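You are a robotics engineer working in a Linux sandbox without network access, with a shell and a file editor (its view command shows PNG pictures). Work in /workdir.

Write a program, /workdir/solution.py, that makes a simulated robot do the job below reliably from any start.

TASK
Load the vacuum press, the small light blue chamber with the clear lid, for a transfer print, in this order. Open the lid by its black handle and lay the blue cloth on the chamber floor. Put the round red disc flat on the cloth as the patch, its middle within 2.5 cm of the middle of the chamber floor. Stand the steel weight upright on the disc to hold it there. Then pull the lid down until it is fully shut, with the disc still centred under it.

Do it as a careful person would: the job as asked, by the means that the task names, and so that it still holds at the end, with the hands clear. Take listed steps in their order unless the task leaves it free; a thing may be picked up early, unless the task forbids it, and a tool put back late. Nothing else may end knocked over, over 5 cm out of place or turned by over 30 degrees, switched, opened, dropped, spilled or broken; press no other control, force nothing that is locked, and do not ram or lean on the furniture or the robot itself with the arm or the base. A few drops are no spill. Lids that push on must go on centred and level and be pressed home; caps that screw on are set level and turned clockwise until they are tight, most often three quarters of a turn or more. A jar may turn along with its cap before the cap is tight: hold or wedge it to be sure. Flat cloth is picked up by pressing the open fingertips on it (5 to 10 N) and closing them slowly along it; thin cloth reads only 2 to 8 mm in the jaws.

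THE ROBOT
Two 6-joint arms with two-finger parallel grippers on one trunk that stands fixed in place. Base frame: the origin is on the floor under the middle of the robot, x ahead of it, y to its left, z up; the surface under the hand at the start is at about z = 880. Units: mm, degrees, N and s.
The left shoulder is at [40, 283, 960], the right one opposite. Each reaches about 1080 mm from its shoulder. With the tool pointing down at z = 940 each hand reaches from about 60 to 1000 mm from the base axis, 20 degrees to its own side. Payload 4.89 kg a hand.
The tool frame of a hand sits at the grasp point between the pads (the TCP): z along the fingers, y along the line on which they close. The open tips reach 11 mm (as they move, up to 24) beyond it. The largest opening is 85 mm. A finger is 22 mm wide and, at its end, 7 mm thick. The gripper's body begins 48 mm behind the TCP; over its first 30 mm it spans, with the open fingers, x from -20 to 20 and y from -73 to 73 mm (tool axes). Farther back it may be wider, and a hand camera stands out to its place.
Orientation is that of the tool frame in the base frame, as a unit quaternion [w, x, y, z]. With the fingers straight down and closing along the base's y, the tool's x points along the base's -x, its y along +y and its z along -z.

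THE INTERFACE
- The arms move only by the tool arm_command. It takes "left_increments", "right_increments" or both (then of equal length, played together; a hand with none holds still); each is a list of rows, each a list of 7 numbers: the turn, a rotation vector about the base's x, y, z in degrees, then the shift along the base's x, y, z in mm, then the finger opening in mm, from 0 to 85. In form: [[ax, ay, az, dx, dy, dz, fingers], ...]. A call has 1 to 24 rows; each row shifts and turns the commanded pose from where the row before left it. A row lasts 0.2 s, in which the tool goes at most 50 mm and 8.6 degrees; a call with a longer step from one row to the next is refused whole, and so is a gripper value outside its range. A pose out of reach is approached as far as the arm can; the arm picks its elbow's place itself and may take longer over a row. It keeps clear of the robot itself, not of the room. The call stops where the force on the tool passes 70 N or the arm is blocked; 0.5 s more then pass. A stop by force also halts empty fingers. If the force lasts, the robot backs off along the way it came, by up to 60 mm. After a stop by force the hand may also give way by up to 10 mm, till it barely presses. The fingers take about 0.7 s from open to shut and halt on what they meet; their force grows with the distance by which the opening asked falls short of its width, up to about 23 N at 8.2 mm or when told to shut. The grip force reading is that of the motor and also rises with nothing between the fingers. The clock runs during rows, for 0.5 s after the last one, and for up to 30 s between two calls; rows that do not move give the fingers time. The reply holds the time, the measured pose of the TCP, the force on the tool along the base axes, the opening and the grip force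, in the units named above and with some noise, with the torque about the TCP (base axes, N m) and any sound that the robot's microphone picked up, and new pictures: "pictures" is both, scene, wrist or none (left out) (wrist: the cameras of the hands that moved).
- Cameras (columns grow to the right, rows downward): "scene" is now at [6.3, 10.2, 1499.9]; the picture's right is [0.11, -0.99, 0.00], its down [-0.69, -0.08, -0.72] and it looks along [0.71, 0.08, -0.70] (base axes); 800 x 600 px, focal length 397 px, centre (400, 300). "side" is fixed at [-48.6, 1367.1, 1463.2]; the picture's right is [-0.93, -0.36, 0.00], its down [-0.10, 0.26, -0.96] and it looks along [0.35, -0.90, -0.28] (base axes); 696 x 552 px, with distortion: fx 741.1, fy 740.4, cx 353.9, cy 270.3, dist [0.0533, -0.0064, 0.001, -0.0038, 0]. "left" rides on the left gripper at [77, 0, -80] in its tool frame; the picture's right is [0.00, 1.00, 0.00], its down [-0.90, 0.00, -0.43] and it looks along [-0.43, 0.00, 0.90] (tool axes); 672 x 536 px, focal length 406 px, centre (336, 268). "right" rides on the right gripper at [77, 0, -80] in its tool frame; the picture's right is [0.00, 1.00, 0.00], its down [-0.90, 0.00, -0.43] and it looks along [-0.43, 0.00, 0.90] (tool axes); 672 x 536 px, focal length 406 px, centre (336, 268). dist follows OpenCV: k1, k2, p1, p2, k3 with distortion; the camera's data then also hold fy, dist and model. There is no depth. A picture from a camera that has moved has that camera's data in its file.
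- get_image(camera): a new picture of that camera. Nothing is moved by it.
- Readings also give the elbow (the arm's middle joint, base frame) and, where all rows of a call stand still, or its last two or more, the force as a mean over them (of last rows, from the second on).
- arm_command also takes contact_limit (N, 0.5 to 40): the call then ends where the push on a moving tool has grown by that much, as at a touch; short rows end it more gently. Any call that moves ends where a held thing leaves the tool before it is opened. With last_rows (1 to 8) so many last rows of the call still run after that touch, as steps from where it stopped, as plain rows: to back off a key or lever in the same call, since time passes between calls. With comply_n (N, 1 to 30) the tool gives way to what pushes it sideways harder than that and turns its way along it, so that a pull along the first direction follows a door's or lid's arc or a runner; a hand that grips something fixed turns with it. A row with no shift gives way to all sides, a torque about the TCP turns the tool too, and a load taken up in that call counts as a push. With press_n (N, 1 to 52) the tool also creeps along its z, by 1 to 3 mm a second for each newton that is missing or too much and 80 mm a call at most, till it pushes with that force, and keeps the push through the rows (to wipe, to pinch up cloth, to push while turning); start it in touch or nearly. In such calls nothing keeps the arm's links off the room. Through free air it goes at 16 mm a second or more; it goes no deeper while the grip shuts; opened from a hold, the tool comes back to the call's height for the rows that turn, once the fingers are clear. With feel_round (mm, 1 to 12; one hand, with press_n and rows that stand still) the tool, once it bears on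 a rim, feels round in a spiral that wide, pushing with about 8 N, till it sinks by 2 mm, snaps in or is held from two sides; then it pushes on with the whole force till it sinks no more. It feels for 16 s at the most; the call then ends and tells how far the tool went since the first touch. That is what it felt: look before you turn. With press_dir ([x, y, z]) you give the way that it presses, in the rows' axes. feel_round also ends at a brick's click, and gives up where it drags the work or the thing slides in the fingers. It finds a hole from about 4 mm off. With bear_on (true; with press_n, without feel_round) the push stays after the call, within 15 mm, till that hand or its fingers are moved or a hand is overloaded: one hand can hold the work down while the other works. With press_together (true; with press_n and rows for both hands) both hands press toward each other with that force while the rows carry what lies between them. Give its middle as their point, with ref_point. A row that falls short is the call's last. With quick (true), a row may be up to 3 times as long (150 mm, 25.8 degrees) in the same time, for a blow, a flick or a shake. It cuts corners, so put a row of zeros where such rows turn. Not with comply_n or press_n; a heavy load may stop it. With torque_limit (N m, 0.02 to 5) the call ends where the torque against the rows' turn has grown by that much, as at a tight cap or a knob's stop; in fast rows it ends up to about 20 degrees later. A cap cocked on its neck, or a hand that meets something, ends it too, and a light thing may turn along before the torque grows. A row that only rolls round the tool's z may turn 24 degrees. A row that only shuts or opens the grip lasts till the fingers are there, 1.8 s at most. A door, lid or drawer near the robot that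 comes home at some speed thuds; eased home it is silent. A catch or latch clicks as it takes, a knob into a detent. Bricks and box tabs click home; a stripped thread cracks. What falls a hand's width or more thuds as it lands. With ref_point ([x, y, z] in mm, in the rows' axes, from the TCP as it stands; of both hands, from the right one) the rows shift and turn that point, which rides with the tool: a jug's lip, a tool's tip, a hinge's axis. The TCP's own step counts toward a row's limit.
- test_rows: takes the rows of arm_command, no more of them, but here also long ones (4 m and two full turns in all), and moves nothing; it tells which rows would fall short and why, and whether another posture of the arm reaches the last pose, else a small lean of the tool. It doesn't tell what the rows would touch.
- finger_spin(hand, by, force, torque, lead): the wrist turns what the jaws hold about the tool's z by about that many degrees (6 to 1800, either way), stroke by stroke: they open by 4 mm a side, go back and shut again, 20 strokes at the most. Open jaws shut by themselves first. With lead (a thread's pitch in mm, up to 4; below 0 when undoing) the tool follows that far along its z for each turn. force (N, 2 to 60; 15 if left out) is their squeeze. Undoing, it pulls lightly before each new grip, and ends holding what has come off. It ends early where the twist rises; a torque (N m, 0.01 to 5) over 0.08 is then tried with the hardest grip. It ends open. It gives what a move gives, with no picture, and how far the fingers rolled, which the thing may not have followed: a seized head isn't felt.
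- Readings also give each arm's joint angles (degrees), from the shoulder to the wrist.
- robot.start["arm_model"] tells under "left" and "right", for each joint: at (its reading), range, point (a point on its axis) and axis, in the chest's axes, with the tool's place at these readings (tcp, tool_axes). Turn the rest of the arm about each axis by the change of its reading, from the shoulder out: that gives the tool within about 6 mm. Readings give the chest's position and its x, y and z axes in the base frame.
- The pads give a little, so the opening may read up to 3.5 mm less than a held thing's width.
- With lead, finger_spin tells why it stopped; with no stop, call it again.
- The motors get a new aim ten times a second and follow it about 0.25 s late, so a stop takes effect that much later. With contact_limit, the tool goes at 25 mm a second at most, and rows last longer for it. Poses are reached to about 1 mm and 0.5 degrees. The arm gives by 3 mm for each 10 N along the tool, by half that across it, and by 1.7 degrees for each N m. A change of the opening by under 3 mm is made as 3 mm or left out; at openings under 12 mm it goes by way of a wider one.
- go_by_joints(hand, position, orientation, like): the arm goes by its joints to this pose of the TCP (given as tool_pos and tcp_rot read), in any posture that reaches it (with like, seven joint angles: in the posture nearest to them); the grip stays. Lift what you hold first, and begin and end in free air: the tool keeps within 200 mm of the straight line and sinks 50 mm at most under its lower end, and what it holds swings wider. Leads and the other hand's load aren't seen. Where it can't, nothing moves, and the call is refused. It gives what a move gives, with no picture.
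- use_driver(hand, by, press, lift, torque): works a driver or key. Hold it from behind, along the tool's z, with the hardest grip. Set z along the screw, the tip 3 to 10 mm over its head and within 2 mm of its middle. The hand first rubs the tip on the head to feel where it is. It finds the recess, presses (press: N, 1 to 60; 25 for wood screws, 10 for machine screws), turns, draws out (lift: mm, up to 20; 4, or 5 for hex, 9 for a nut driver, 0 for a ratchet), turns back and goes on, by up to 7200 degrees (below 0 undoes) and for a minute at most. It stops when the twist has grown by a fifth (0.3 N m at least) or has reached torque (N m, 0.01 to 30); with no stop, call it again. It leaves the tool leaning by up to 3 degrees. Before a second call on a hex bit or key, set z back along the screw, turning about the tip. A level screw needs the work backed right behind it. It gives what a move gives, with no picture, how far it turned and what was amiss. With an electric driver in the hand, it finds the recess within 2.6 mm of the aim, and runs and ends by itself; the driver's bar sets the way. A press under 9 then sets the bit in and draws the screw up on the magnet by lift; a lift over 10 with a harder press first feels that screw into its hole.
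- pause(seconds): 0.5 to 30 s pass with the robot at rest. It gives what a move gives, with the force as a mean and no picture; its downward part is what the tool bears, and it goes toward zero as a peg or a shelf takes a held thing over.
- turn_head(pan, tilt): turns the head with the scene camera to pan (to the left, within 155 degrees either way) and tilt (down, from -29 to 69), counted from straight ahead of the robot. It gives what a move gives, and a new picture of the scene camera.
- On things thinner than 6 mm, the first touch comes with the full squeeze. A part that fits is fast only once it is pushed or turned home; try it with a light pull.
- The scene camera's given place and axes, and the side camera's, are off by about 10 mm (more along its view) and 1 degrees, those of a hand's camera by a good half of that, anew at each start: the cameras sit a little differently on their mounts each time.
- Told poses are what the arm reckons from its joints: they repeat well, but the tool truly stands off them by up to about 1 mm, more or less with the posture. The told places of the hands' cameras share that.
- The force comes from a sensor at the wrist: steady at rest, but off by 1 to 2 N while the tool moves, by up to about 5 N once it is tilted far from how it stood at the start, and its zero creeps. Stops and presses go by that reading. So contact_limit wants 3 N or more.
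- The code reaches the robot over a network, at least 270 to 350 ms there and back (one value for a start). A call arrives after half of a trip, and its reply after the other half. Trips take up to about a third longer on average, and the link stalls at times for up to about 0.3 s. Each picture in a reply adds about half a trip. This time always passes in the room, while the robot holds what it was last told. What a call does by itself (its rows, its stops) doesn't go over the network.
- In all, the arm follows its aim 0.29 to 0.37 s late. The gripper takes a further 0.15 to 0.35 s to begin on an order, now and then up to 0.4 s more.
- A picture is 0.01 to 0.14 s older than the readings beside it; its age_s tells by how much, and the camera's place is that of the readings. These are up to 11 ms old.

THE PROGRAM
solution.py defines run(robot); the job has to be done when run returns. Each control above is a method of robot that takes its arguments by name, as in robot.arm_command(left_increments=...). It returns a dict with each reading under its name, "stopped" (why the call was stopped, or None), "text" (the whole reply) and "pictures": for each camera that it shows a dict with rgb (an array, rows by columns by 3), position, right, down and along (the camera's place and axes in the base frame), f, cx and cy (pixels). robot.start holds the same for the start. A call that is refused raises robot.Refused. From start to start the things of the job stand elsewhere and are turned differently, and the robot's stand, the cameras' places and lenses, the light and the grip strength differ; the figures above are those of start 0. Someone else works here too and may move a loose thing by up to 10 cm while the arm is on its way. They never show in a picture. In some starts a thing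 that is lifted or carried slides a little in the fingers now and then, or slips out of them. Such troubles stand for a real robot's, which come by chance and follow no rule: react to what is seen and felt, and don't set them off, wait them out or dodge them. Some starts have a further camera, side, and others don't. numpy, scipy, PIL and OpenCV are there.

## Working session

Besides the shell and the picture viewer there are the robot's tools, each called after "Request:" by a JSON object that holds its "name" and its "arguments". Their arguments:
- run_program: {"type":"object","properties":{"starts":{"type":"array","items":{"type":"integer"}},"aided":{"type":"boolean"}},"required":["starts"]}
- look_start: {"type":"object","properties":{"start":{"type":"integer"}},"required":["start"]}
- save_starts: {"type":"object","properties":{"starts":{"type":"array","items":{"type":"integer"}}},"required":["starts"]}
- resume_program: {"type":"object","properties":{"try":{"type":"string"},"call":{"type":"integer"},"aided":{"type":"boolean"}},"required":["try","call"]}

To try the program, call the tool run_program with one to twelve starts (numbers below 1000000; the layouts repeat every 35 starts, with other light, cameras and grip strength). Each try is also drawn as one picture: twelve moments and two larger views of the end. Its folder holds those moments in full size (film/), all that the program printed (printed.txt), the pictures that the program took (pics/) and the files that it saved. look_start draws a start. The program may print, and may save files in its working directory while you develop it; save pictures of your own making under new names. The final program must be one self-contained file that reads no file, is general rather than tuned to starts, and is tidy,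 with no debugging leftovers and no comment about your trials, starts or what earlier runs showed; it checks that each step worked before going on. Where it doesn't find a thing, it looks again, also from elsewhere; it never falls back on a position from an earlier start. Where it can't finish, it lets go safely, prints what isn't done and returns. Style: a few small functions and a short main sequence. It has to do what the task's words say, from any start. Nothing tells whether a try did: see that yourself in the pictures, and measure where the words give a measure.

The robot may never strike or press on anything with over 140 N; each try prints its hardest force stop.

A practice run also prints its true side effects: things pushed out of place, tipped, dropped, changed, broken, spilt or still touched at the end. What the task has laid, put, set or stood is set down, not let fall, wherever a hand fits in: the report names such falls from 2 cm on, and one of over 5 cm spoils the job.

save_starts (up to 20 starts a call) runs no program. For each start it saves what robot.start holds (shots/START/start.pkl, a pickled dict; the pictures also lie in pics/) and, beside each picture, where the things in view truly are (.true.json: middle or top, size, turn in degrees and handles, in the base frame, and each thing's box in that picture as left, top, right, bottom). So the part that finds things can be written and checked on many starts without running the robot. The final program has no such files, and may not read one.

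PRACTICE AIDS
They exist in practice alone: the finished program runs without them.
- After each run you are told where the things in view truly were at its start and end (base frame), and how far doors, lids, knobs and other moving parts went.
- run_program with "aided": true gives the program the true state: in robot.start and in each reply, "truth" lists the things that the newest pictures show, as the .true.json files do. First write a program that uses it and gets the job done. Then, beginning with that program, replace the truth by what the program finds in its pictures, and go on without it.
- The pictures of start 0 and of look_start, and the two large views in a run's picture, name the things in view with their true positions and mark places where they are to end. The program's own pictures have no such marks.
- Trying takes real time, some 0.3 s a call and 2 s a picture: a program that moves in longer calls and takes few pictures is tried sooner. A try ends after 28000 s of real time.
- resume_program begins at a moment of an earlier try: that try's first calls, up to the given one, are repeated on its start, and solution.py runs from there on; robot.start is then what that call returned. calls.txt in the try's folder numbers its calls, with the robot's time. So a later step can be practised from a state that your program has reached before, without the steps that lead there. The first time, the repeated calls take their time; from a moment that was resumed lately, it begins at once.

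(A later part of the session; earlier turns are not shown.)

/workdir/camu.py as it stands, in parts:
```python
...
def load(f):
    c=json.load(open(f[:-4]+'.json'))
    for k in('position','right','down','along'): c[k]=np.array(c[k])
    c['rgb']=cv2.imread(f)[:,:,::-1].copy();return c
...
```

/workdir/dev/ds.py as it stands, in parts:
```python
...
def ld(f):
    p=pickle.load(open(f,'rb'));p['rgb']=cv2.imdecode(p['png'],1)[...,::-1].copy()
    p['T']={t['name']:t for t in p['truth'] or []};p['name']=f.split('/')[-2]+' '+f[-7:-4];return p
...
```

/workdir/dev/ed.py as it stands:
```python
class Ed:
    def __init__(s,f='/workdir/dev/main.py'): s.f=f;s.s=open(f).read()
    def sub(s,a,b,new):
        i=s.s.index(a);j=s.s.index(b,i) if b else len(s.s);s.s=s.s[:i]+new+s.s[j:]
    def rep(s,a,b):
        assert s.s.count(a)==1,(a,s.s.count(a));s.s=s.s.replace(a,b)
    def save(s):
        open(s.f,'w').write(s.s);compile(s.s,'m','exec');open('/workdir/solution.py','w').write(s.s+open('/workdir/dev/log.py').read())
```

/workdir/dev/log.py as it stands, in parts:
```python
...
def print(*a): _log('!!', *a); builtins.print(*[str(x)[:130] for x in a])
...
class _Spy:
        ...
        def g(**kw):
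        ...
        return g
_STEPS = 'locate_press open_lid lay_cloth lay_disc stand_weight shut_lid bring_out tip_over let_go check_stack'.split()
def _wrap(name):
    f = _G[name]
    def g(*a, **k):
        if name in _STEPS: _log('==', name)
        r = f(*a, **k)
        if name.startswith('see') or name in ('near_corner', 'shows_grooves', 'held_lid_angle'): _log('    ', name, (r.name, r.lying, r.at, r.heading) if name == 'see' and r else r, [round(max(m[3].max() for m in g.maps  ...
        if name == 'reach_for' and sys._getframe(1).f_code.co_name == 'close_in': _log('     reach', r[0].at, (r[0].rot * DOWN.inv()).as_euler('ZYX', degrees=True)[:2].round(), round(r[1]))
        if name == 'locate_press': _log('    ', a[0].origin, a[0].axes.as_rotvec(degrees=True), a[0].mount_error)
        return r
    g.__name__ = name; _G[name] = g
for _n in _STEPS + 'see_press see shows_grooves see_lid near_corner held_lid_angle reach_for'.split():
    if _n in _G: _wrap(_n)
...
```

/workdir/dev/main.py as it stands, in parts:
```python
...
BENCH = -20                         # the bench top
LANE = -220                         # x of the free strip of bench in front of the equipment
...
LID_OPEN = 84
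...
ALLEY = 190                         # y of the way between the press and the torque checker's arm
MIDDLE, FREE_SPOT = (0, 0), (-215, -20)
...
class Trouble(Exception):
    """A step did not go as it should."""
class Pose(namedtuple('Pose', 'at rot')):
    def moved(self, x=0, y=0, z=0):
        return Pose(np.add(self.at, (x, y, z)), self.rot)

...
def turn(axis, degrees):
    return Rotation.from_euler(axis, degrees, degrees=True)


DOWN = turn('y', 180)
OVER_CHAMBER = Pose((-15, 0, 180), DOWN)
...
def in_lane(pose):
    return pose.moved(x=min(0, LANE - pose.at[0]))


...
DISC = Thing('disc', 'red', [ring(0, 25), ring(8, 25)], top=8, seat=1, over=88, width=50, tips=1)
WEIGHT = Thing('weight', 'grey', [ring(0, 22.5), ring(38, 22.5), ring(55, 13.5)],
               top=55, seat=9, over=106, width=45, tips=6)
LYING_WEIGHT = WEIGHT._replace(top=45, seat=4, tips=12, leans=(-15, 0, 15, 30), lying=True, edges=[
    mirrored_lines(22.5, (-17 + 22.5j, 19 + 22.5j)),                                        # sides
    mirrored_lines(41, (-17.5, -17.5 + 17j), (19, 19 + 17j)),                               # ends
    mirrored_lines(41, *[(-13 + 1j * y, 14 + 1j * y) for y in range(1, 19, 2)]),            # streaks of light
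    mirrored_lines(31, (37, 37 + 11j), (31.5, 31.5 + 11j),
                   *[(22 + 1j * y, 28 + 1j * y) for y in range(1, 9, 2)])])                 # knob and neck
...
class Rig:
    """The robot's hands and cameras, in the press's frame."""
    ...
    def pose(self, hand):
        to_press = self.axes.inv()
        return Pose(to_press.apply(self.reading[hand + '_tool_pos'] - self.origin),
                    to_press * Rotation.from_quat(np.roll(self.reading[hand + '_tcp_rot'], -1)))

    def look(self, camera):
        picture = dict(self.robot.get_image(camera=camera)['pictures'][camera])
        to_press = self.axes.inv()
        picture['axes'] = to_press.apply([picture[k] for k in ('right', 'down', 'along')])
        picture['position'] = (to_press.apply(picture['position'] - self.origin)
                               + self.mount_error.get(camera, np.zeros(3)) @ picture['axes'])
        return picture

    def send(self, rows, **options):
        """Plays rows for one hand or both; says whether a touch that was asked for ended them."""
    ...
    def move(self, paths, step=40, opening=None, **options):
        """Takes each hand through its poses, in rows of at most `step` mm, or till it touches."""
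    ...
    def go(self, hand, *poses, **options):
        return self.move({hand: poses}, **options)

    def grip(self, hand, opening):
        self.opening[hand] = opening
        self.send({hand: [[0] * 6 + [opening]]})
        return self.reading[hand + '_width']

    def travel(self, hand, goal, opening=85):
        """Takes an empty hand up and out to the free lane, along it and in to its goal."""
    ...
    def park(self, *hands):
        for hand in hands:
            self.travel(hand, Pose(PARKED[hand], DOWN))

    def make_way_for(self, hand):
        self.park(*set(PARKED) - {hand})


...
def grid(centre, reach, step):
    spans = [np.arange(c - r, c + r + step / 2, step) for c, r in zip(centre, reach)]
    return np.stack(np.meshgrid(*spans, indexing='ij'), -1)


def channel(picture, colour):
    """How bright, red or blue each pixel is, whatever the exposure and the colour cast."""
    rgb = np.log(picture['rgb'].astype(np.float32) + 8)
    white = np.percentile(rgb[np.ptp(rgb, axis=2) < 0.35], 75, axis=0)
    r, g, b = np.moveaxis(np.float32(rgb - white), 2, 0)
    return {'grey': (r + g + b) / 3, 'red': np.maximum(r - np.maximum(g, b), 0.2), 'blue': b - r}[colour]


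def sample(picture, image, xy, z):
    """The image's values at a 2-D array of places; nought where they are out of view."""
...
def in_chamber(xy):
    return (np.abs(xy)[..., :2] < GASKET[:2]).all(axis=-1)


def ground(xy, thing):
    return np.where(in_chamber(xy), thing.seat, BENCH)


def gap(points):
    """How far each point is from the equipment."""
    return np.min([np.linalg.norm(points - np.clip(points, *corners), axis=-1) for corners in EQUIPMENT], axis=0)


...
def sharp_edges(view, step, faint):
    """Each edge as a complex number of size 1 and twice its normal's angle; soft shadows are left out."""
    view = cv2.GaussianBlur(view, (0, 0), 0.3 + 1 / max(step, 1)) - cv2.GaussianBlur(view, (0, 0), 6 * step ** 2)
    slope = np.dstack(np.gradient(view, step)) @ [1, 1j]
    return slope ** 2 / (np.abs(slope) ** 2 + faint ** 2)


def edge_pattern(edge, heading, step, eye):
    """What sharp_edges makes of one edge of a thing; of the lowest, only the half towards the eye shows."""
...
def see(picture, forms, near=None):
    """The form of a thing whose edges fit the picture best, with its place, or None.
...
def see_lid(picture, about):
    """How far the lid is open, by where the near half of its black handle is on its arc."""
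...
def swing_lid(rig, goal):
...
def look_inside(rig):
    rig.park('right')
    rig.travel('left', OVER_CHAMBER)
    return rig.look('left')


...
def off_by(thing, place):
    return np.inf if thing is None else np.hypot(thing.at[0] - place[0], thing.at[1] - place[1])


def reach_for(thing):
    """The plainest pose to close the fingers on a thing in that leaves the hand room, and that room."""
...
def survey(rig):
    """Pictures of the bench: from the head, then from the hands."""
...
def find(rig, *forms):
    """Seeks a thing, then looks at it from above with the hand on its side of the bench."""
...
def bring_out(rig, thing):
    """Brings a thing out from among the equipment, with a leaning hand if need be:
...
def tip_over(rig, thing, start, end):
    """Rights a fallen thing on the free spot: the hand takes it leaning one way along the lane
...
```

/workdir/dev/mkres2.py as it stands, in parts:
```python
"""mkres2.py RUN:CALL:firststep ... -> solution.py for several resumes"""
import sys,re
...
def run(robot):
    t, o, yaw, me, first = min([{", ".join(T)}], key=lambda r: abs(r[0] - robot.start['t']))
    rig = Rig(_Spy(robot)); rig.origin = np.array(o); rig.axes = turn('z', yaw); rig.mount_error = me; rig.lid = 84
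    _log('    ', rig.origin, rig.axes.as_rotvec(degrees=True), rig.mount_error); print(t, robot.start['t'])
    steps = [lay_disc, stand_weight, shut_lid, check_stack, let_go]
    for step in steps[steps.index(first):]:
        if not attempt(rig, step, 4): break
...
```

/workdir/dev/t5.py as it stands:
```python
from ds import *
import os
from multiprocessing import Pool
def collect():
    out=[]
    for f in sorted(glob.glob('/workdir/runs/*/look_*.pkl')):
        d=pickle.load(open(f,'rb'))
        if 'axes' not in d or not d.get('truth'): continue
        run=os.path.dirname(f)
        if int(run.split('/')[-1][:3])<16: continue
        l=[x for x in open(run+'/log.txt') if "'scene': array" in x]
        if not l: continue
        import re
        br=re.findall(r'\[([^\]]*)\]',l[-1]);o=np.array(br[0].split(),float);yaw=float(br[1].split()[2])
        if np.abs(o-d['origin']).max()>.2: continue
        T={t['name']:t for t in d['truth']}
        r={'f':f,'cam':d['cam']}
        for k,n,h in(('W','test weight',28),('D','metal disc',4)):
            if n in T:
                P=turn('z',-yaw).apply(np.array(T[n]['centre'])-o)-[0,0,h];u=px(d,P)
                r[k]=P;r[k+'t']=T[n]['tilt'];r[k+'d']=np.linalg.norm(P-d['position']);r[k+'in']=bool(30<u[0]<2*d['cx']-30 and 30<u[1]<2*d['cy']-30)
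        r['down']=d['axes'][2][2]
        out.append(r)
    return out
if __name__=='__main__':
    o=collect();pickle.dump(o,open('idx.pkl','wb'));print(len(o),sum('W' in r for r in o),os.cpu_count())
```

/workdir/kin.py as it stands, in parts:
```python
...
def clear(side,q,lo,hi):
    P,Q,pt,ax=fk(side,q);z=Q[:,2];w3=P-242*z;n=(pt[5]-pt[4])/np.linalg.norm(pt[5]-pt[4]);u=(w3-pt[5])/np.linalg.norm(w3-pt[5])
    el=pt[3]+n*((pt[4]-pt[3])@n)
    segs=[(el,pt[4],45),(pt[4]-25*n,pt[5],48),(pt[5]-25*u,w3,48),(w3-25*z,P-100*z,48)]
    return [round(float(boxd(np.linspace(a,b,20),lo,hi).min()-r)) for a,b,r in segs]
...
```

View /workdir/v/a.png

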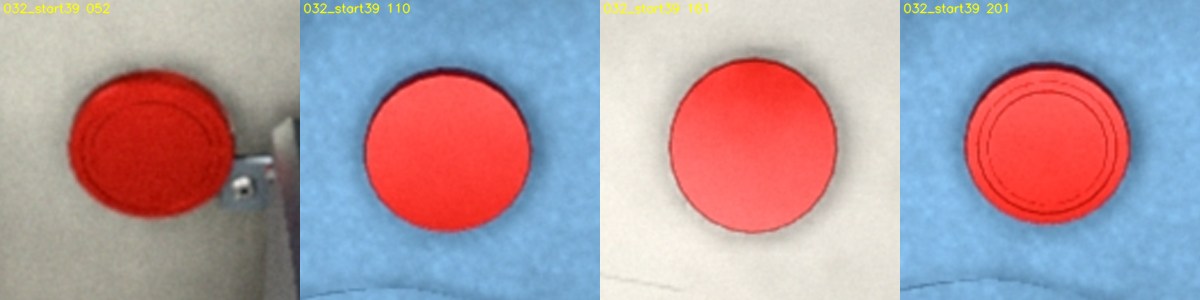

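```bash
cd /workdir/dev; python t5.py; cat > t21.py <<'E'
from ds import *
from multiprocessing import Pool
cv2.setNumThreads(1)
idx=pickle.load(open('idx.pkl','rb'))
def ev(r):
    p=ld(r['f']);d=see(p,[DISC],r['D'])
    if d is None or off_by(d,r['D'])>12: return [np.nan]*4
    o=[]
    for im,faint in((channel(p,'grey'),.005),(np.log(p['rgb'][...,0]+np.float32(8)),.005),(np.log(p['rgb'].sum(2)+np.float32(8)),.005),(np.log(p['rgb'].sum(2)+np.float32(8)),.003)):
        xy = grid((0, 0), (22, 22), 0.5);view = sample(p, np.float32(im), xy + d.at[:2], d.at[2] + d.top);spokes = xy @ [1, 1j]
        o.append((sharp_edges(view, 0.5, faint) * np.exp(-2j * np.angle(spokes))).real[np.abs(np.abs(spokes) - 18) < 3].mean())
    return o
if __name__=='__main__':
    J=[r for r in idx if r.get('Din') and r['cam']!='scene' and 200<r['Dd']<335 and r['down']<-.8 and r['D'][2]<15 and np.hypot(*(r['W']-r['D'])[:2])>70]
    R=np.array(Pool(2).map(ev,J))*100;fl=np.array([r['Dt']>90 for r in J]);print(len(J),fl.sum())
    for i in range(4): print(np.nanpercentile(R[~fl,i],[0,1,5,50]),np.nanpercentile(R[fl,i],[50,90,100]))
    for r,o in zip(J,R):
        if r['Dt']<90 and o[0]<40: print(r['f'][14:],r['D'],o)
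E
python t21.py
```

```text
1619 1619 2
297 36
[17.5 34.3 44.3 60. ] [0.1 0.8 1.1]
[ 6.5 10.1 20.5 41.7] [0.1 0.4 1.3]
[15.9 30.2 36.1 55. ] [0.  0.4 0.8]
[19.4 40.  46.3 61.4] [0.  0.7 1. ]
018_start4/look_053.pkl [-107. -293.  -20.] [38.9 29.2 36.1 39.3]
020_start6/look_052.pkl [-189.4 -152.2  -20. ] [32.6  6.5 28.4 40.6]
020_start6/look_064.pkl [-228.4 -152.3  -20. ] [35.5  9.7 31.5 43.3]
023_start22/look_063.pkl [-1.2 -0.2  1. ] [39.6 22.1 34.3 42.6]
032_start39/look_051.pkl [-107.7 -291.8  -20. ] [17.5 10.5 15.9 19.4]
032_start39/look_052.pkl [-107.7 -291.8  -20. ] [18.8 10.6 16.7 20.5]
```

```bash
cd /workdir/dev; cp main.py main_v4.py; cat > e6.py <<'E'
from ed import Ed
e=Ed()
e.sub("def see(picture, forms","def see_lid(",'''def edge_fits(picture, form, xy, step):
    """Each heading that a form may have, and how well its edges then fit the picture at each place."""
    image, floor = channel(picture, form.colour), ground(xy, form)
    possible = (gap(np.dstack([xy, floor])) > 18) & (xy[..., 0] > BENCH_EDGE)
    for colour in {'red', 'blue'} - {form.colour}:
        possible &= sample(picture, channel(picture, colour), xy, floor + form.top) < 0.4
    faint, eye = 0.008 if form.colour == 'grey' else 0.03, picture['position'][:2] - xy.mean(axis=(0, 1))
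    views = [sharp_edges(sample(picture, image, xy, floor + height), step, faint) for height, _, _ in form.edges]
    for heading in range(-180, 180, 10) if form.lying else [0]:
        patterns = [edge_pattern(edge, heading, step, eye) for edge in form.edges]
        sizes = np.abs(patterns).sum(axis=(1, 2), keepdims=True)
        fits = possible * [signal.correlate(*pair, 'same', 'fft').real for pair in zip(views, patterns)]
        if form.lying:      # straight edges abound, so each part has to fit
            yield heading, 1.35 * np.maximum(fits / sizes, 0).prod(axis=0) ** (1 / len(fits))
        else:
            yield heading, fits.sum(axis=0) / sizes.sum()


def see(picture, forms, near=None):
    """The form of a thing that fits the picture best, with its place, or None.
    Looks all over the bench, or near a place."""
    if near is None:
        centre, reach, step, enough = (-130, 0), (240, 660), 2, 0.44
    else:
        centre, reach, step, enough = near[:2], (125, 125), 1, 0.38
    xy, best = grid(centre, reach, step), None
    for form in forms:
        for heading, fit in edge_fits(picture, form, xy, step):
            if fit.max() > enough:
                enough, place = fit.max(), xy.reshape(-1, 2)[fit.argmax()]
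                best = form._replace(at=np.append(place, ground(place, form)), heading=heading)
    return best


def shows_grooves(picture, disc):
    """Whether the disc's upper face, which has two fine round grooves, is up."""
    xy = grid((0, 0), (22, 22), 0.5)
    view = sample(picture, channel(picture, 'grey'), xy + disc.at[:2], disc.at[2] + disc.top)
    spokes = xy @ [1, 1j]
    roundness = (sharp_edges(view, 0.5, 0.005) * np.exp(-2j * np.angle(spokes))).real
    return roundness[np.abs(np.abs(spokes) - 18) < 3].mean() > 0.12


def see_cloth(picture):
    """The places on the bench that the cloth covers, or None."""
    xy = grid((-240, 0), (128, 450), 1)
    blue = sample(picture, channel(picture, 'blue'), xy, BENCH + 2) > 0.25
    bright = sample(picture, channel(picture, 'grey'), xy, BENCH + 2) > -0.9
    patches, _ = ndimage.label(ndimage.binary_opening(blue & bright, iterations=2))
    areas = np.bincount(patches.ravel(), weights=patches.ravel() > 0)
    return xy[patches == areas.argmax()] if areas.max() > 5000 else None


''')
e.rep("    see_lid.score = score.max()\n","")
e.rep("BENCH = -20                         # the bench top\n","BENCH, BENCH_EDGE = -20, -345       # z of the bench top, x of its front edge\n")

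i=e.s.index("def survey(rig):");j=e.s.index("def find(rig");survey=e.s[i:j];e.s=e.s[:i]+e.s[j:]
e.sub("def open_lid(rig):","# ---------------------------------------------------------------- the disc and",'''def look_inside(rig):
    rig.make_way_for('left')
    rig.travel('left', OVER_CHAMBER)
    return rig.look('left')


'''+survey+'''# ---------------------------------------------------------------- the cloth

def find_cloth(rig):
    """Seeks the cloth on the bench, then looks at it from above."""
    for picture in survey(rig):
        cloth = see_cloth(picture)
        if cloth is not None:
            rig.make_way_for('left')
            rig.travel('left', Pose((-260, cloth[:, 1].mean(), 280), DOWN))
            return see_cloth(rig.look('left'))
    return None


def near_corner(cloth, yaw, side):
    return cloth[np.argmax(cloth @ turn('z', yaw).apply([-1, side, 0])[:2])]


def pinch(rig, hand, pose):
    """Presses the fingertips on the cloth and closes them slowly along it."""
    rig.go(hand, pose.moved(z=10), opening=22)
    rig.go(hand, pose.moved(z=-15), step=5, contact_limit=4)
    rig.opening[hand] = 0
    rig.send({hand: [[0] * 6 + [w] for w in (22, 22, 17.6, 13.2, 8.8, 4.4, 0, 0, 0, 0)]}, press_n=7)
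    if rig.reading[hand + '_width'] < 1.2:
        raise Trouble(f'the {hand} hand has not caught the cloth')


def take_cloth(rig, cloth):
    """Pinches the cloth at its near corners; the right hand leans away to make room for the left."""
    yaw = (cv2.minAreaRect(np.float32(cloth))[2] + 45) % 90 - 45
    frame = turn('z', yaw)
    corners = {side: near_corner(cloth, yaw, side) for side in (1, -1)}
    left, right = (Pose(np.append(corners[side], BENCH + 25) + frame.apply([19, inset, 0]), frame * ACROSS)
                   for side, inset in ((1, -22), (-1, 44)))
    rig.go('left', left.moved(y=130, z=200))
    rig.travel('right', right.moved(z=40))
    cloth = see_cloth(rig.look('right'))
    if cloth is None or np.linalg.norm(near_corner(cloth, yaw, -1) - corners[-1]) > 10:
        raise Trouble('the cloth has been moved')
    pinch(rig, 'right', right)
    rig.go('right', Pose(right.at + frame.apply([0, -10, 8]), frame * turn('x', 27) * ACROSS))
    rig.go('left', left.moved(y=20, z=90), opening=22)
    pinch(rig, 'left', left)


def draw_cloth_in(rig):
    """Draws the held cloth in over the front wall, so that it lands spread, and lets go."""
    apart = np.linalg.norm((rig.pose('left').at - rig.pose('right').at)[:2]) - 3

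    def carry(*places, **options):
        rig.move({hand: [Pose((x, y - 58, z), turn('y', -pitch) * turn('x', roll) * ACROSS) for x, z, pitch in places]
                  for hand, y, roll in (('left', apart, -27), ('right', 0, 0))}, **options)

    carry((-280, 70, 0), (-190, 195, 10), step=25)
    carry((-100, 180, 15), (-30, 125, 22), step=15)
    carry((20, 97, 25), (55, 84, 27), step=10)
    carry(*[(55, 84, 27)] * 4, opening=18)
    carry((35, 130, 27), (-50, 220, 20), step=20)
    rig.go('right', Pose((LANE, -250, 330), ACROSS))
    rig.go('left', OVER_CHAMBER, opening=85)


''')
e.rep("DOWN = turn('y', 180)\n","DOWN = turn('y', 180)               # fingers down, closing along y\nACROSS = turn('z', -90) * DOWN      # and closing along x\n")

e.rep('''def put(rig, thing, goal):''','''def find_in_reach(rig, *forms):
    """Finds a thing and, if it stands too near the equipment to be taken, brings it out."""
    thing = find(rig, *forms)
    if thing.lying or in_chamber(thing.at) or reach_for(thing)[1] >= 20:
        return thing
    bring_out(rig, thing)
    return find(rig, *forms)


def put(rig, thing, goal):''')
e.rep('''    elif reach_for(thing)[1] < 20:
        bring_out(rig, thing)
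        thing = find(rig, thing)
''','')
e.sub("def lay_disc(rig):",None,'''# ---------------------------------------------------------------- the job

def open_lid(rig):
    swing_lid(rig, LID_OPEN)


def lay_cloth(rig):
    cloth = find_cloth(rig)
    if cloth is not None:
        take_cloth(rig, cloth)
        draw_cloth_in(rig)
    picture = look_inside(rig)
    if (sample(picture, channel(picture, 'blue'), grid(MIDDLE, (30, 30), 2), 2) > 0.25).mean() < 0.95:
        raise Trouble('the cloth does not lie on the chamber floor')


def lay_disc(rig):
    disc = find_in_reach(rig, DISC)
    if not shows_grooves(rig.look(disc.hand), disc):
        tip_over(rig, disc, 40, -65)
        disc = find(rig, DISC)
    put(rig, disc, MIDDLE)
    picture = look_inside(rig)
    disc = see(picture, [DISC], MIDDLE)
    if off_by(disc, MIDDLE) > 10 or not shows_grooves(picture, disc):
        raise Trouble('the disc does not lie face up in the middle')
    return disc


def stand_weight(rig):
    disc = see(look_inside(rig), [DISC], MIDDLE)
    weight = find_in_reach(rig, WEIGHT, LYING_WEIGHT)
    if weight.lying:
        tip_over(rig, weight, 40, -40)
        weight = find(rig, WEIGHT)
    if off_by(disc, MIDDLE) > 12:       # the disc has been shifted or is covered
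        if in_chamber(weight.at):
            put(rig, weight, (LANE, ALLEY))
        disc = lay_disc(rig)
        weight = find_in_reach(rig, WEIGHT)
    put(rig, weight, disc.at)
    check_stack(rig)


def shut_lid(rig):
    swing_lid(rig, 0)


def check_stack(rig):
    """The weight stands in the middle, and the disc does not show anywhere but under it."""
    picture = look_inside(rig)
    weight, disc = see(picture, [WEIGHT, LYING_WEIGHT], MIDDLE), see(picture, [DISC], MIDDLE)
    if off_by(weight, MIDDLE) > 16 or weight.lying or disc and off_by(disc, weight.at) > 8:
        raise Trouble('the weight does not stand on the disc in the middle')


def clear_hands(rig):
    """Sets down in the lane whatever a hand still holds, and parks both hands."""
    for hand in ('right', 'left'):
        if rig.opening[hand] == 0 and rig.grip(hand, 0) > 1.2:
            x, y, z = rig.pose(hand).at
            up = rig.pose(hand).moved(z=max(30, 170 - z) if x > -170 and abs(y) < 120 else 30)
            rig.go(hand, up, in_lane(up), step=20)
            rig.go(hand, in_lane(up).moved(z=BENCH + 10 - up.at[2]), step=5, contact_limit=3)
            rig.grip(hand, 70)
    rig.park('right', 'left')


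def worked(rig, step):
    try:
        step(rig)
        return True
    except (Trouble, rig.robot.Refused) as trouble:
        print(f'{step.__name__}: {trouble}')
        return False


def attempt(rig, step, tries=10):
    """Tries a step till it works, clearing the hands after each failure."""
    for _ in range(tries):
        if worked(rig, step):
            return True
        if not worked(rig, clear_hands):
            break
    return False


def run(robot):
    rig = Rig(robot)
    steps = [locate_press, open_lid, lay_cloth, lay_disc, stand_weight, shut_lid, check_stack, clear_hands]
    while steps and attempt(rig, steps[0]):
        steps.pop(0)
    print('Not done: ' + ', '.join(step.__name__ for step in steps) if steps else 'The press is loaded and shut.')
''')
e.save()
E
python - <<'E'
s=open('log.py').read()
s=s.replace("tip_over let_go check_stack","tip_over clear_hands check_stack")
s=s.replace("[round(max(m[3].max() for m in g.maps if m[0] == l), 2) for l in sorted({m[0] for m in g.maps})] if name == 'see' else {x: round(float(y), 2) for x, y in g.__dict__.items()} or '')","dict(_best) if name == 'see' else '')")
s=s.replace("(r.name, r.lying, r.at, r.heading) if name == 'see' and r else r,","(r.name, r.lying, r.at, r.heading) if name == 'see' and r else (len(r), r.mean(0)) if name == 'see_cloth' and r is not None else r,")
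s=s.replace("        r = f(*a, **k)\n        if name.startswith","        if name == 'see': _best.clear()\n        r = f(*a, **k)\n        if name.startswith")
s=s.replace("def _wrap(name):","""_best = {}
_ef = edge_fits
def edge_fits(picture, form, xy, step):
    for h, fit in _ef(picture, form, xy, step):
        k = 'L' if form.lying else form.name[0]; _best[k] = max(_best.get(k, 0), round(float(fit.max()), 2)); yield h, fit
def _wrap(name):""")
s=s.replace("'see_press see shows_grooves","'see_press see see_cloth shows_grooves")
open('log.py','w').write(s)
s=open('mkres2.py').read().replace('let_go','clear_hands').replace('[lay_disc,','[lay_cloth, lay_disc,');open('mkres2.py','w').write(s)
E
python e6.py; python -m pyflakes main.py; awk 'length>120' main.py; wc -l main.py
cat > t22.py <<'E'
from ds import *
import re,os
for run in sorted(glob.glob('/workdir/runs/032*')+glob.glob('/workdir/runs/023*')):
    ls=open(run+'/log.txt').read();o=[]
    k=int(re.search(r'== lay_cloth.*?#(\d+) img',ls,re.S)[1]);k2=int(re.search(r'== lay_disc.*?#(\d+) img',ls,re.S)[1])
    for f in sorted(glob.glob(run+'/look_*.pkl')):
        n=int(f[-7:-4]);p=ld(f)
        if n>3 and (p['cam']=='scene' or k<=n<k2):
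            c=see_cloth(p);o.append(f"{p['cam'][0]}{n}:"+('-' if c is None else f'{len(c)//1000}k,{c[:,1].mean():.0f}'))
    print(run[14:],*o[:8])
E
python t22.py
```

```text
752 main.py
023_start12 s7:37k,3 l27:39k,3 r30:21k,-31 l47:- s50:- s67:-
023_start14 s7:41k,8 l27:40k,4 r30:23k,-29 l47:- s50:- s62:- s79:- s91:-
023_start15 s7:38k,2 l27:40k,5 r30:20k,-38 l47:- s50:- s67:-
023_start16 s7:39k,3 l27:39k,3 r30:18k,-35 l47:- s50:- s67:-
023_start17 s7:42k,7 l27:40k,5 r30:21k,-31 l47:- s50:- s67:-
023_start18 s7:39k,5 l26:40k,5 r29:21k,-32 l46:- s49:- s58:- s75:-
023_start20 s7:38k,2 l27:40k,6 r30:21k,-34 l47:- s50:- s59:- s76:- s88:-
023_start21 s7:40k,8 l27:39k,4 r30:23k,-29 l47:- s50:- s67:- s81:- s90:-
023_start22 s7:41k,6 l26:40k,6 r29:20k,-31 l46:- s49:- s66:-
023_start24 s7:40k,8 l27:40k,4 r30:19k,-32 l47:- s50:- s59:- s76:-
023_start26 s7:38k,4 l26:40k,3 r29:20k,-35 l46:- s49:- s66:- s78:-
023_start30 s7:36k,1 l27:40k,4 r30:21k,-34 l47:- s50:- s62:- s71:- s83:-
032_start39 s7:40k,7 l26:40k,5 r29:22k,-27 l46:- s49:- s62:- s76:- s91:-
032_start40 s7:41k,8 l27:40k,5 r30:23k,-32 l47:- s50:- s63:- s81:-
032_start41 s7:38k,3 l27:39k,5 r30:24k,-22 l47:- s50:- s60:- s78:-
032_start44 s7:38k,2 l27:39k,7 r30:22k,-32 l47:- s50:- s60:- s79:-
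032_start45 s7:41k,9 l26:40k,4 r29:20k,-39 l46:- s49:- s62:- s80:-
032_start46 s7:40k,6 l26:40k,6 r29:14k,-25 l46:- s49:- s62:- s80:- s94:-
032_start54 s7:40k,6 l26:40k,3 r29:21k,-34 l46:- s49:- s62:- s80:-
032_start58 s7:38k,4 l27:39k,3 r30:20k,-33 l47:- s50:- s63:- s82:-
032_start62 s7:38k,1 l26:39k,5 r29:21k,-32 l46:- s49:- s62:- s81:- s93:-
032_start63 s7:39k,6 l26:39k,4 r29:21k,-35 l46:- s49:- s69:- s83:-
032_start65 s7:37k,2 l26:39k,4 r29:23k,-27 l46:- s49:- s62:- s74:- s87:-
032_start66 s7:40k,7 l26:40k,3 r29:20k,-37 l46:- s49:- s68:- s82:-
python3.13: No module named pyflakes
```

```bash
cd /workdir; sed -n '1,110p' dev/main.py; echo ...; sed -n '/^def off_by/,/^# -* the job/p' dev/main.py
```

```text
"""Loads the vacuum press: lid up, cloth in, disc on the cloth, weight on the disc, lid down.

Places are in mm in the press's frame, which is found by the cameras: its origin is the middle
of the chamber floor, x points to the hinge, y to the left and z up.
"""
from collections import namedtuple
from itertools import product
from typing import NamedTuple

import cv2
import numpy as np
from scipy import ndimage, optimize, signal
from scipy.spatial.transform import Rotation

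BENCH, BENCH_EDGE = -20, -345       # z of the bench top, x of its front edge
LANE = -220                         # x of the free strip of bench in front of the equipment
GASKET = (103, 95.5, 66.5)          # half length, half width and height of the black gasket
HINGE = np.array([113, 0, 82])
HANDLE = np.array([-198, 0, 36])    # from the hinge, with the lid shut
LID_OPEN = 84
PLAY = 22                           # how much wider than a thing the fingers open for it
EQUIPMENT = np.array([              # lowest and highest corners
    [(-109, -102, -20), (-97, 102, 67)], [(92, -106, -20), (150, 106, 310)],        # front wall, raised lid
    [(-109, -102, -20), (109, -90, 67)], [(-109, 90, -20), (109, 102, 67)],         # side walls
    [(-120, -253, -20), (102, -121, 140)], [(-146, -202, -20), (-120, -172, 42)],   # pump, its switch
    [(-120, -900, -20), (300, -377, 290)], [(-165, -660, -20), (-120, -630, 210)],  # oven, its handle
    [(-96, 472, -20), (60, 680, 55)], [(-130, 545, -20), (-96, 582, 25)],           # torque checker, its switch
    [(-66, 280, 70), (-34, 600, 102)]])                                             # its arm
ALLEY = 190                         # y of the way between the press and the torque checker's arm
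MIDDLE, FREE_SPOT = (0, 0), (-215, -20)
TURNING_PLACE = (-140, 160, 300)    # where the left hand has room to turn on its side
PARKED = {'left': (-230, 220, 400), 'right': (-230, -400, 400)}


class Trouble(Exception):
    """A step did not go as it should."""


class Pose(namedtuple('Pose', 'at rot')):
    def moved(self, x=0, y=0, z=0):
        return Pose(np.add(self.at, (x, y, z)), self.rot)

    def back(self, distance):
        return self.moved(*self.rot.apply([0, 0, -distance]))


def turn(axis, degrees):
    return Rotation.from_euler(axis, degrees, degrees=True)


DOWN = turn('y', 180)               # fingers down, closing along y
ACROSS = turn('z', -90) * DOWN      # and closing along x
OVER_CHAMBER = Pose((-15, 0, 180), DOWN)


def leaning(yaw, lean):
    return turn('z', yaw) * turn('y', -lean) * DOWN


def yaw_and_lean(pose):
    return (pose.rot * DOWN.inv()).as_euler('ZYX', degrees=True)[:2] * (1, -1)


def in_lane(pose):
    return pose.moved(x=min(0, LANE - pose.at[0]))


class Thing(NamedTuple):
    """The disc or the weight: how it looks, how it is taken, and where it was seen."""
    name: str
    colour: str
    edges: list                         # height, points and normals of each, as seen from above
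    top: float
    seat: float                         # the height that it rests at in the chamber
    over: float                         # the height that it crosses the chamber's wall at
    width: float
    tips: float                         # how high the fingertips take it
    yaws: tuple = range(-90, 91, 15)    # how the hand may be turned
    leans: tuple = (0,)                 # and lean towards its camera
    lying: bool = False
    at: np.ndarray = None
    heading: float = 0

    @property
    def hand(self):
        return 'right' if self.at[1] < -110 else 'left'


def ring(height, radius):
    normals = np.exp(1j * np.arange(0, 2 * np.pi, 0.5 / radius))
    return height, radius * normals, normals


def mirrored_lines(height, *ends):
    points = np.concatenate([np.linspace(start, end, 30) for start, end in ends])
    normals = np.repeat([1j * (end - start) / abs(end - start) for start, end in ends], 30)
    return height, np.r_[points, points.conj()], np.r_[normals, normals.conj()]


DISC = Thing('disc', 'red', [ring(0, 25), ring(8, 25)], top=8, seat=1, over=88, width=50, tips=1)
WEIGHT = Thing('weight', 'grey', [ring(0, 22.5), ring(38, 22.5), ring(55, 13.5)],
               top=55, seat=9, over=106, width=45, tips=6)
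LYING_WEIGHT = WEIGHT._replace(top=45, seat=4, tips=12, leans=(-15, 0, 15, 30), lying=True, edges=[
    mirrored_lines(22.5, (-17 + 22.5j, 19 + 22.5j)),                                        # sides
    mirrored_lines(41, (-17.5, -17.5 + 17j), (19, 19 + 17j)),                               # ends
    mirrored_lines(41, *[(-13 + 1j * y, 14 + 1j * y) for y in range(1, 19, 2)]),            # streaks of light
    mirrored_lines(31, (37, 37 + 11j), (31.5, 31.5 + 11j),
                   *[(22 + 1j * y, 28 + 1j * y) for y in range(1, 9, 2)])])                 # knob and neck


...
def off_by(thing, place):
    return np.inf if thing is None else np.hypot(thing.at[0] - place[0], thing.at[1] - place[1])


def reach_for(thing):
    """The plainest pose to close the fingers on a thing in that leaves the hand room, and that room."""
    half = (thing.width + PLAY) / 2
    parts = [(-11, 11, half + 8, 20), (-12, 12, half + 27, -20),                        # fingers
             (-20, 20, 64 + half / 5, -48), (-40, 40, 40, -78), (-58, 100, 25, -62)]    # body, camera
    hand = np.vstack([np.mgrid[x0:x1:9j, -y:y:9j, z:z - 160:9j].reshape(3, -1).T for x0, x1, y, z in parts])
    choices = []
    for yaw, lean in product(thing.yaws, thing.leans):
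        ahead = turn('z', yaw).apply([13, 0, 11 * np.sign(lean)]) * np.sin(np.radians(lean))
        tips = Pose(thing.at + ahead, leaning(yaw, lean)).moved(z=thing.tips)
        pose = tips.back(24 - thing.width ** 2 / 900)       # the tips reach further as they close
        room = gap(pose.rot.apply(hand) + pose.at).min()
        choices.append(((room >= 3, min(room, 25) - abs(yaw) / 15 - abs(lean) / 5), pose, room))
    return max(choices, key=lambda choice: choice[0])[1:]


def find(rig, *forms):
    """Seeks a thing, then looks at it from above with the hand on its side of the bench."""
    for form in forms:
        for picture in survey(rig):
            thing = see(picture, [form])
            if thing:
                rig.make_way_for(thing.hand)
                above = Pose((min(thing.at[0] + 35, 20 if thing.hand == 'left' else -200), thing.at[1], 160), DOWN)
                rig.travel(thing.hand, OVER_CHAMBER if in_chamber(thing.at) else above)
                thing = see(rig.look(thing.hand), forms, thing.at)
            if thing:
                return thing
    raise Trouble(f'the {forms[0].name} is not in sight')


def close_in(rig, thing):
    """Brings the hand just above a thing and aims anew where it can be told from there.
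    Gives the pose to close the fingers in."""
    hand = thing.hand
    rig.make_way_for(hand)
    for _ in range(3):
        pose, room = reach_for(thing)
        if room < 3:
            raise Trouble(f'there is no room for the hand at the {thing.name}')
        rig.travel(hand, pose.back(120 - thing.tips))
        slant = -pose.rot.apply([0, 0, 1])[2]
        rig.go(hand, pose.back((thing.top + 15 - thing.tips) / slant), opening=thing.width + PLAY)
        seen = thing if in_chamber(thing.at) or thing.lying else see(rig.look(hand), [thing], thing.at)
        if off_by(seen, thing.at) < 10:
            return pose.moved(*(seen.at - thing.at)), seen
        rig.go(hand, pose.back(120 - thing.tips))
        if off_by(seen, thing.at) > 25:
            break
        thing = seen
    raise Trouble(f'the {thing.name} has been moved')


def take(rig, thing):
    """Grips a thing; gives the hand's pose and where it was taken."""
    hand = thing.hand
    pose, thing = close_in(rig, thing)
    blocked = rig.go(hand, pose, step=5, contact_limit=6)
    if blocked or abs(rig.grip(hand, 0) - thing.width + 1) > 4:
        rig.grip(hand, thing.width + PLAY)
        rig.go(hand, pose.back(120 - thing.tips))
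        raise Trouble(f'the {thing.name} is not in the fingers')
    return pose, thing.at


def set_down(rig, thing, pose):
    """Lowers the held thing till it rests, lets go and draws back."""
    if not rig.go(thing.hand, pose.moved(z=-12), step=2.5, contact_limit=3):
        raise Trouble(f'the {thing.name} has not touched down')
    rig.grip(thing.hand, thing.width + 14)
    rig.go(thing.hand, rig.pose(thing.hand).back(70), step=20)


def bring_out(rig, thing):
    """Brings a thing out from among the equipment, with a leaning hand if need be:
    the disc is slid under the fingertips, the weight is carried by its knob."""
    hand, (x, y, z) = thing.hand, thing.at
    aside = min(0, ALLEY - y) if x > -66 else 0
    out = next((to - x for to in range(int(x) - 20, LANE, -10)
                if reach_for(thing._replace(at=np.array([to, y + aside, z])))[1] > 30), LANE - x)
    if thing.name == 'disc':
        pose, _ = close_in(rig, thing._replace(width=0, tips=thing.top, leans=(0, 15, 30, 40)))
        rig.grip(hand, 0)
        rig.go(hand, pose.moved(z=-5), step=2.5, contact_limit=3)
        rig.go(hand, rig.pose(hand).moved(x=out), step=10, press_n=6, press_dir=[0, 0, -1])
        rig.go(hand, rig.pose(hand).moved(z=40))
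    else:
        knob = thing._replace(width=27, tips=40, leans=(-15, 0, 15, 30))
        pose, _ = take(rig, knob)
        rig.go(hand, pose.moved(z=5), pose.moved(0, aside, 5), pose.moved(out, aside, 10), step=15)
        set_down(rig, knob, pose.moved(out, aside))


def find_in_reach(rig, *forms):
    """Finds a thing and, if it stands too near the equipment to be taken, brings it out."""
    thing = find(rig, *forms)
    if thing.lying or in_chamber(thing.at) or reach_for(thing)[1] >= 20:
        return thing
    bring_out(rig, thing)
    return find(rig, *forms)


def put(rig, thing, goal):
    """Carries a thing, low except over the chamber's wall, and sets it down at a place;
    the lying weight is laid along the lane."""
    if thing.lying:
        thing = thing._replace(yaws=[(thing.heading + 90) % 180 - 90])
    elif in_chamber(thing.at):
        thing = thing._replace(leans=(0, 10, 20))
    pose, place = take(rig, thing)
    yaw, lean = yaw_and_lean(pose)

    def holding(x, y, z):
        return Pose((x, y, z) + pose.at - place, leaning(np.copysign(90, yaw) if thing.lying else 0, lean))

    lifted, target = pose.moved(z=35), holding(*goal[:2], ground(goal, thing))
    ramp = [holding(LANE, 0, BENCH + 35), holding(-165, 0, thing.over)]
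    if in_chamber(place):
        way = [] if in_chamber(goal) else [pose.moved(z=thing.over - place[2]), *reversed(ramp)]
    else:
        way = [in_lane(lifted)]
        way += [*ramp, holding(*goal[:2], thing.over)] if in_chamber(goal) else []
    rig.go(thing.hand, lifted, *way, target.moved(z=35), step=35)
    set_down(rig, thing, target)


def tip_over(rig, thing, start, end):
    """Rights a fallen thing on the free spot: the hand takes it leaning one way along the lane
    and sets it down leaning the other."""
    put(rig, thing, FREE_SPOT)
    thing = find(rig, thing)
    side = -1 if thing.heading > 0 else 1
    pose, _ = take(rig, thing._replace(yaws=[90], leans=[side * start]))
    tipped = Pose(pose.at, leaning(90, side * end))
    rig.go(thing.hand, pose.moved(z=35), tipped.moved(z=35))
    set_down(rig, thing, tipped)


# ---------------------------------------------------------------- the job
```

```bash
cd /workdir; cp dev/main.py solution.py; grep -n -i -E 'truth|pickle|open\(|\.score|\.maps' solution.py; python -c "import ast;ast.parse(open('solution.py').read())"
```

```text
(no output)
```

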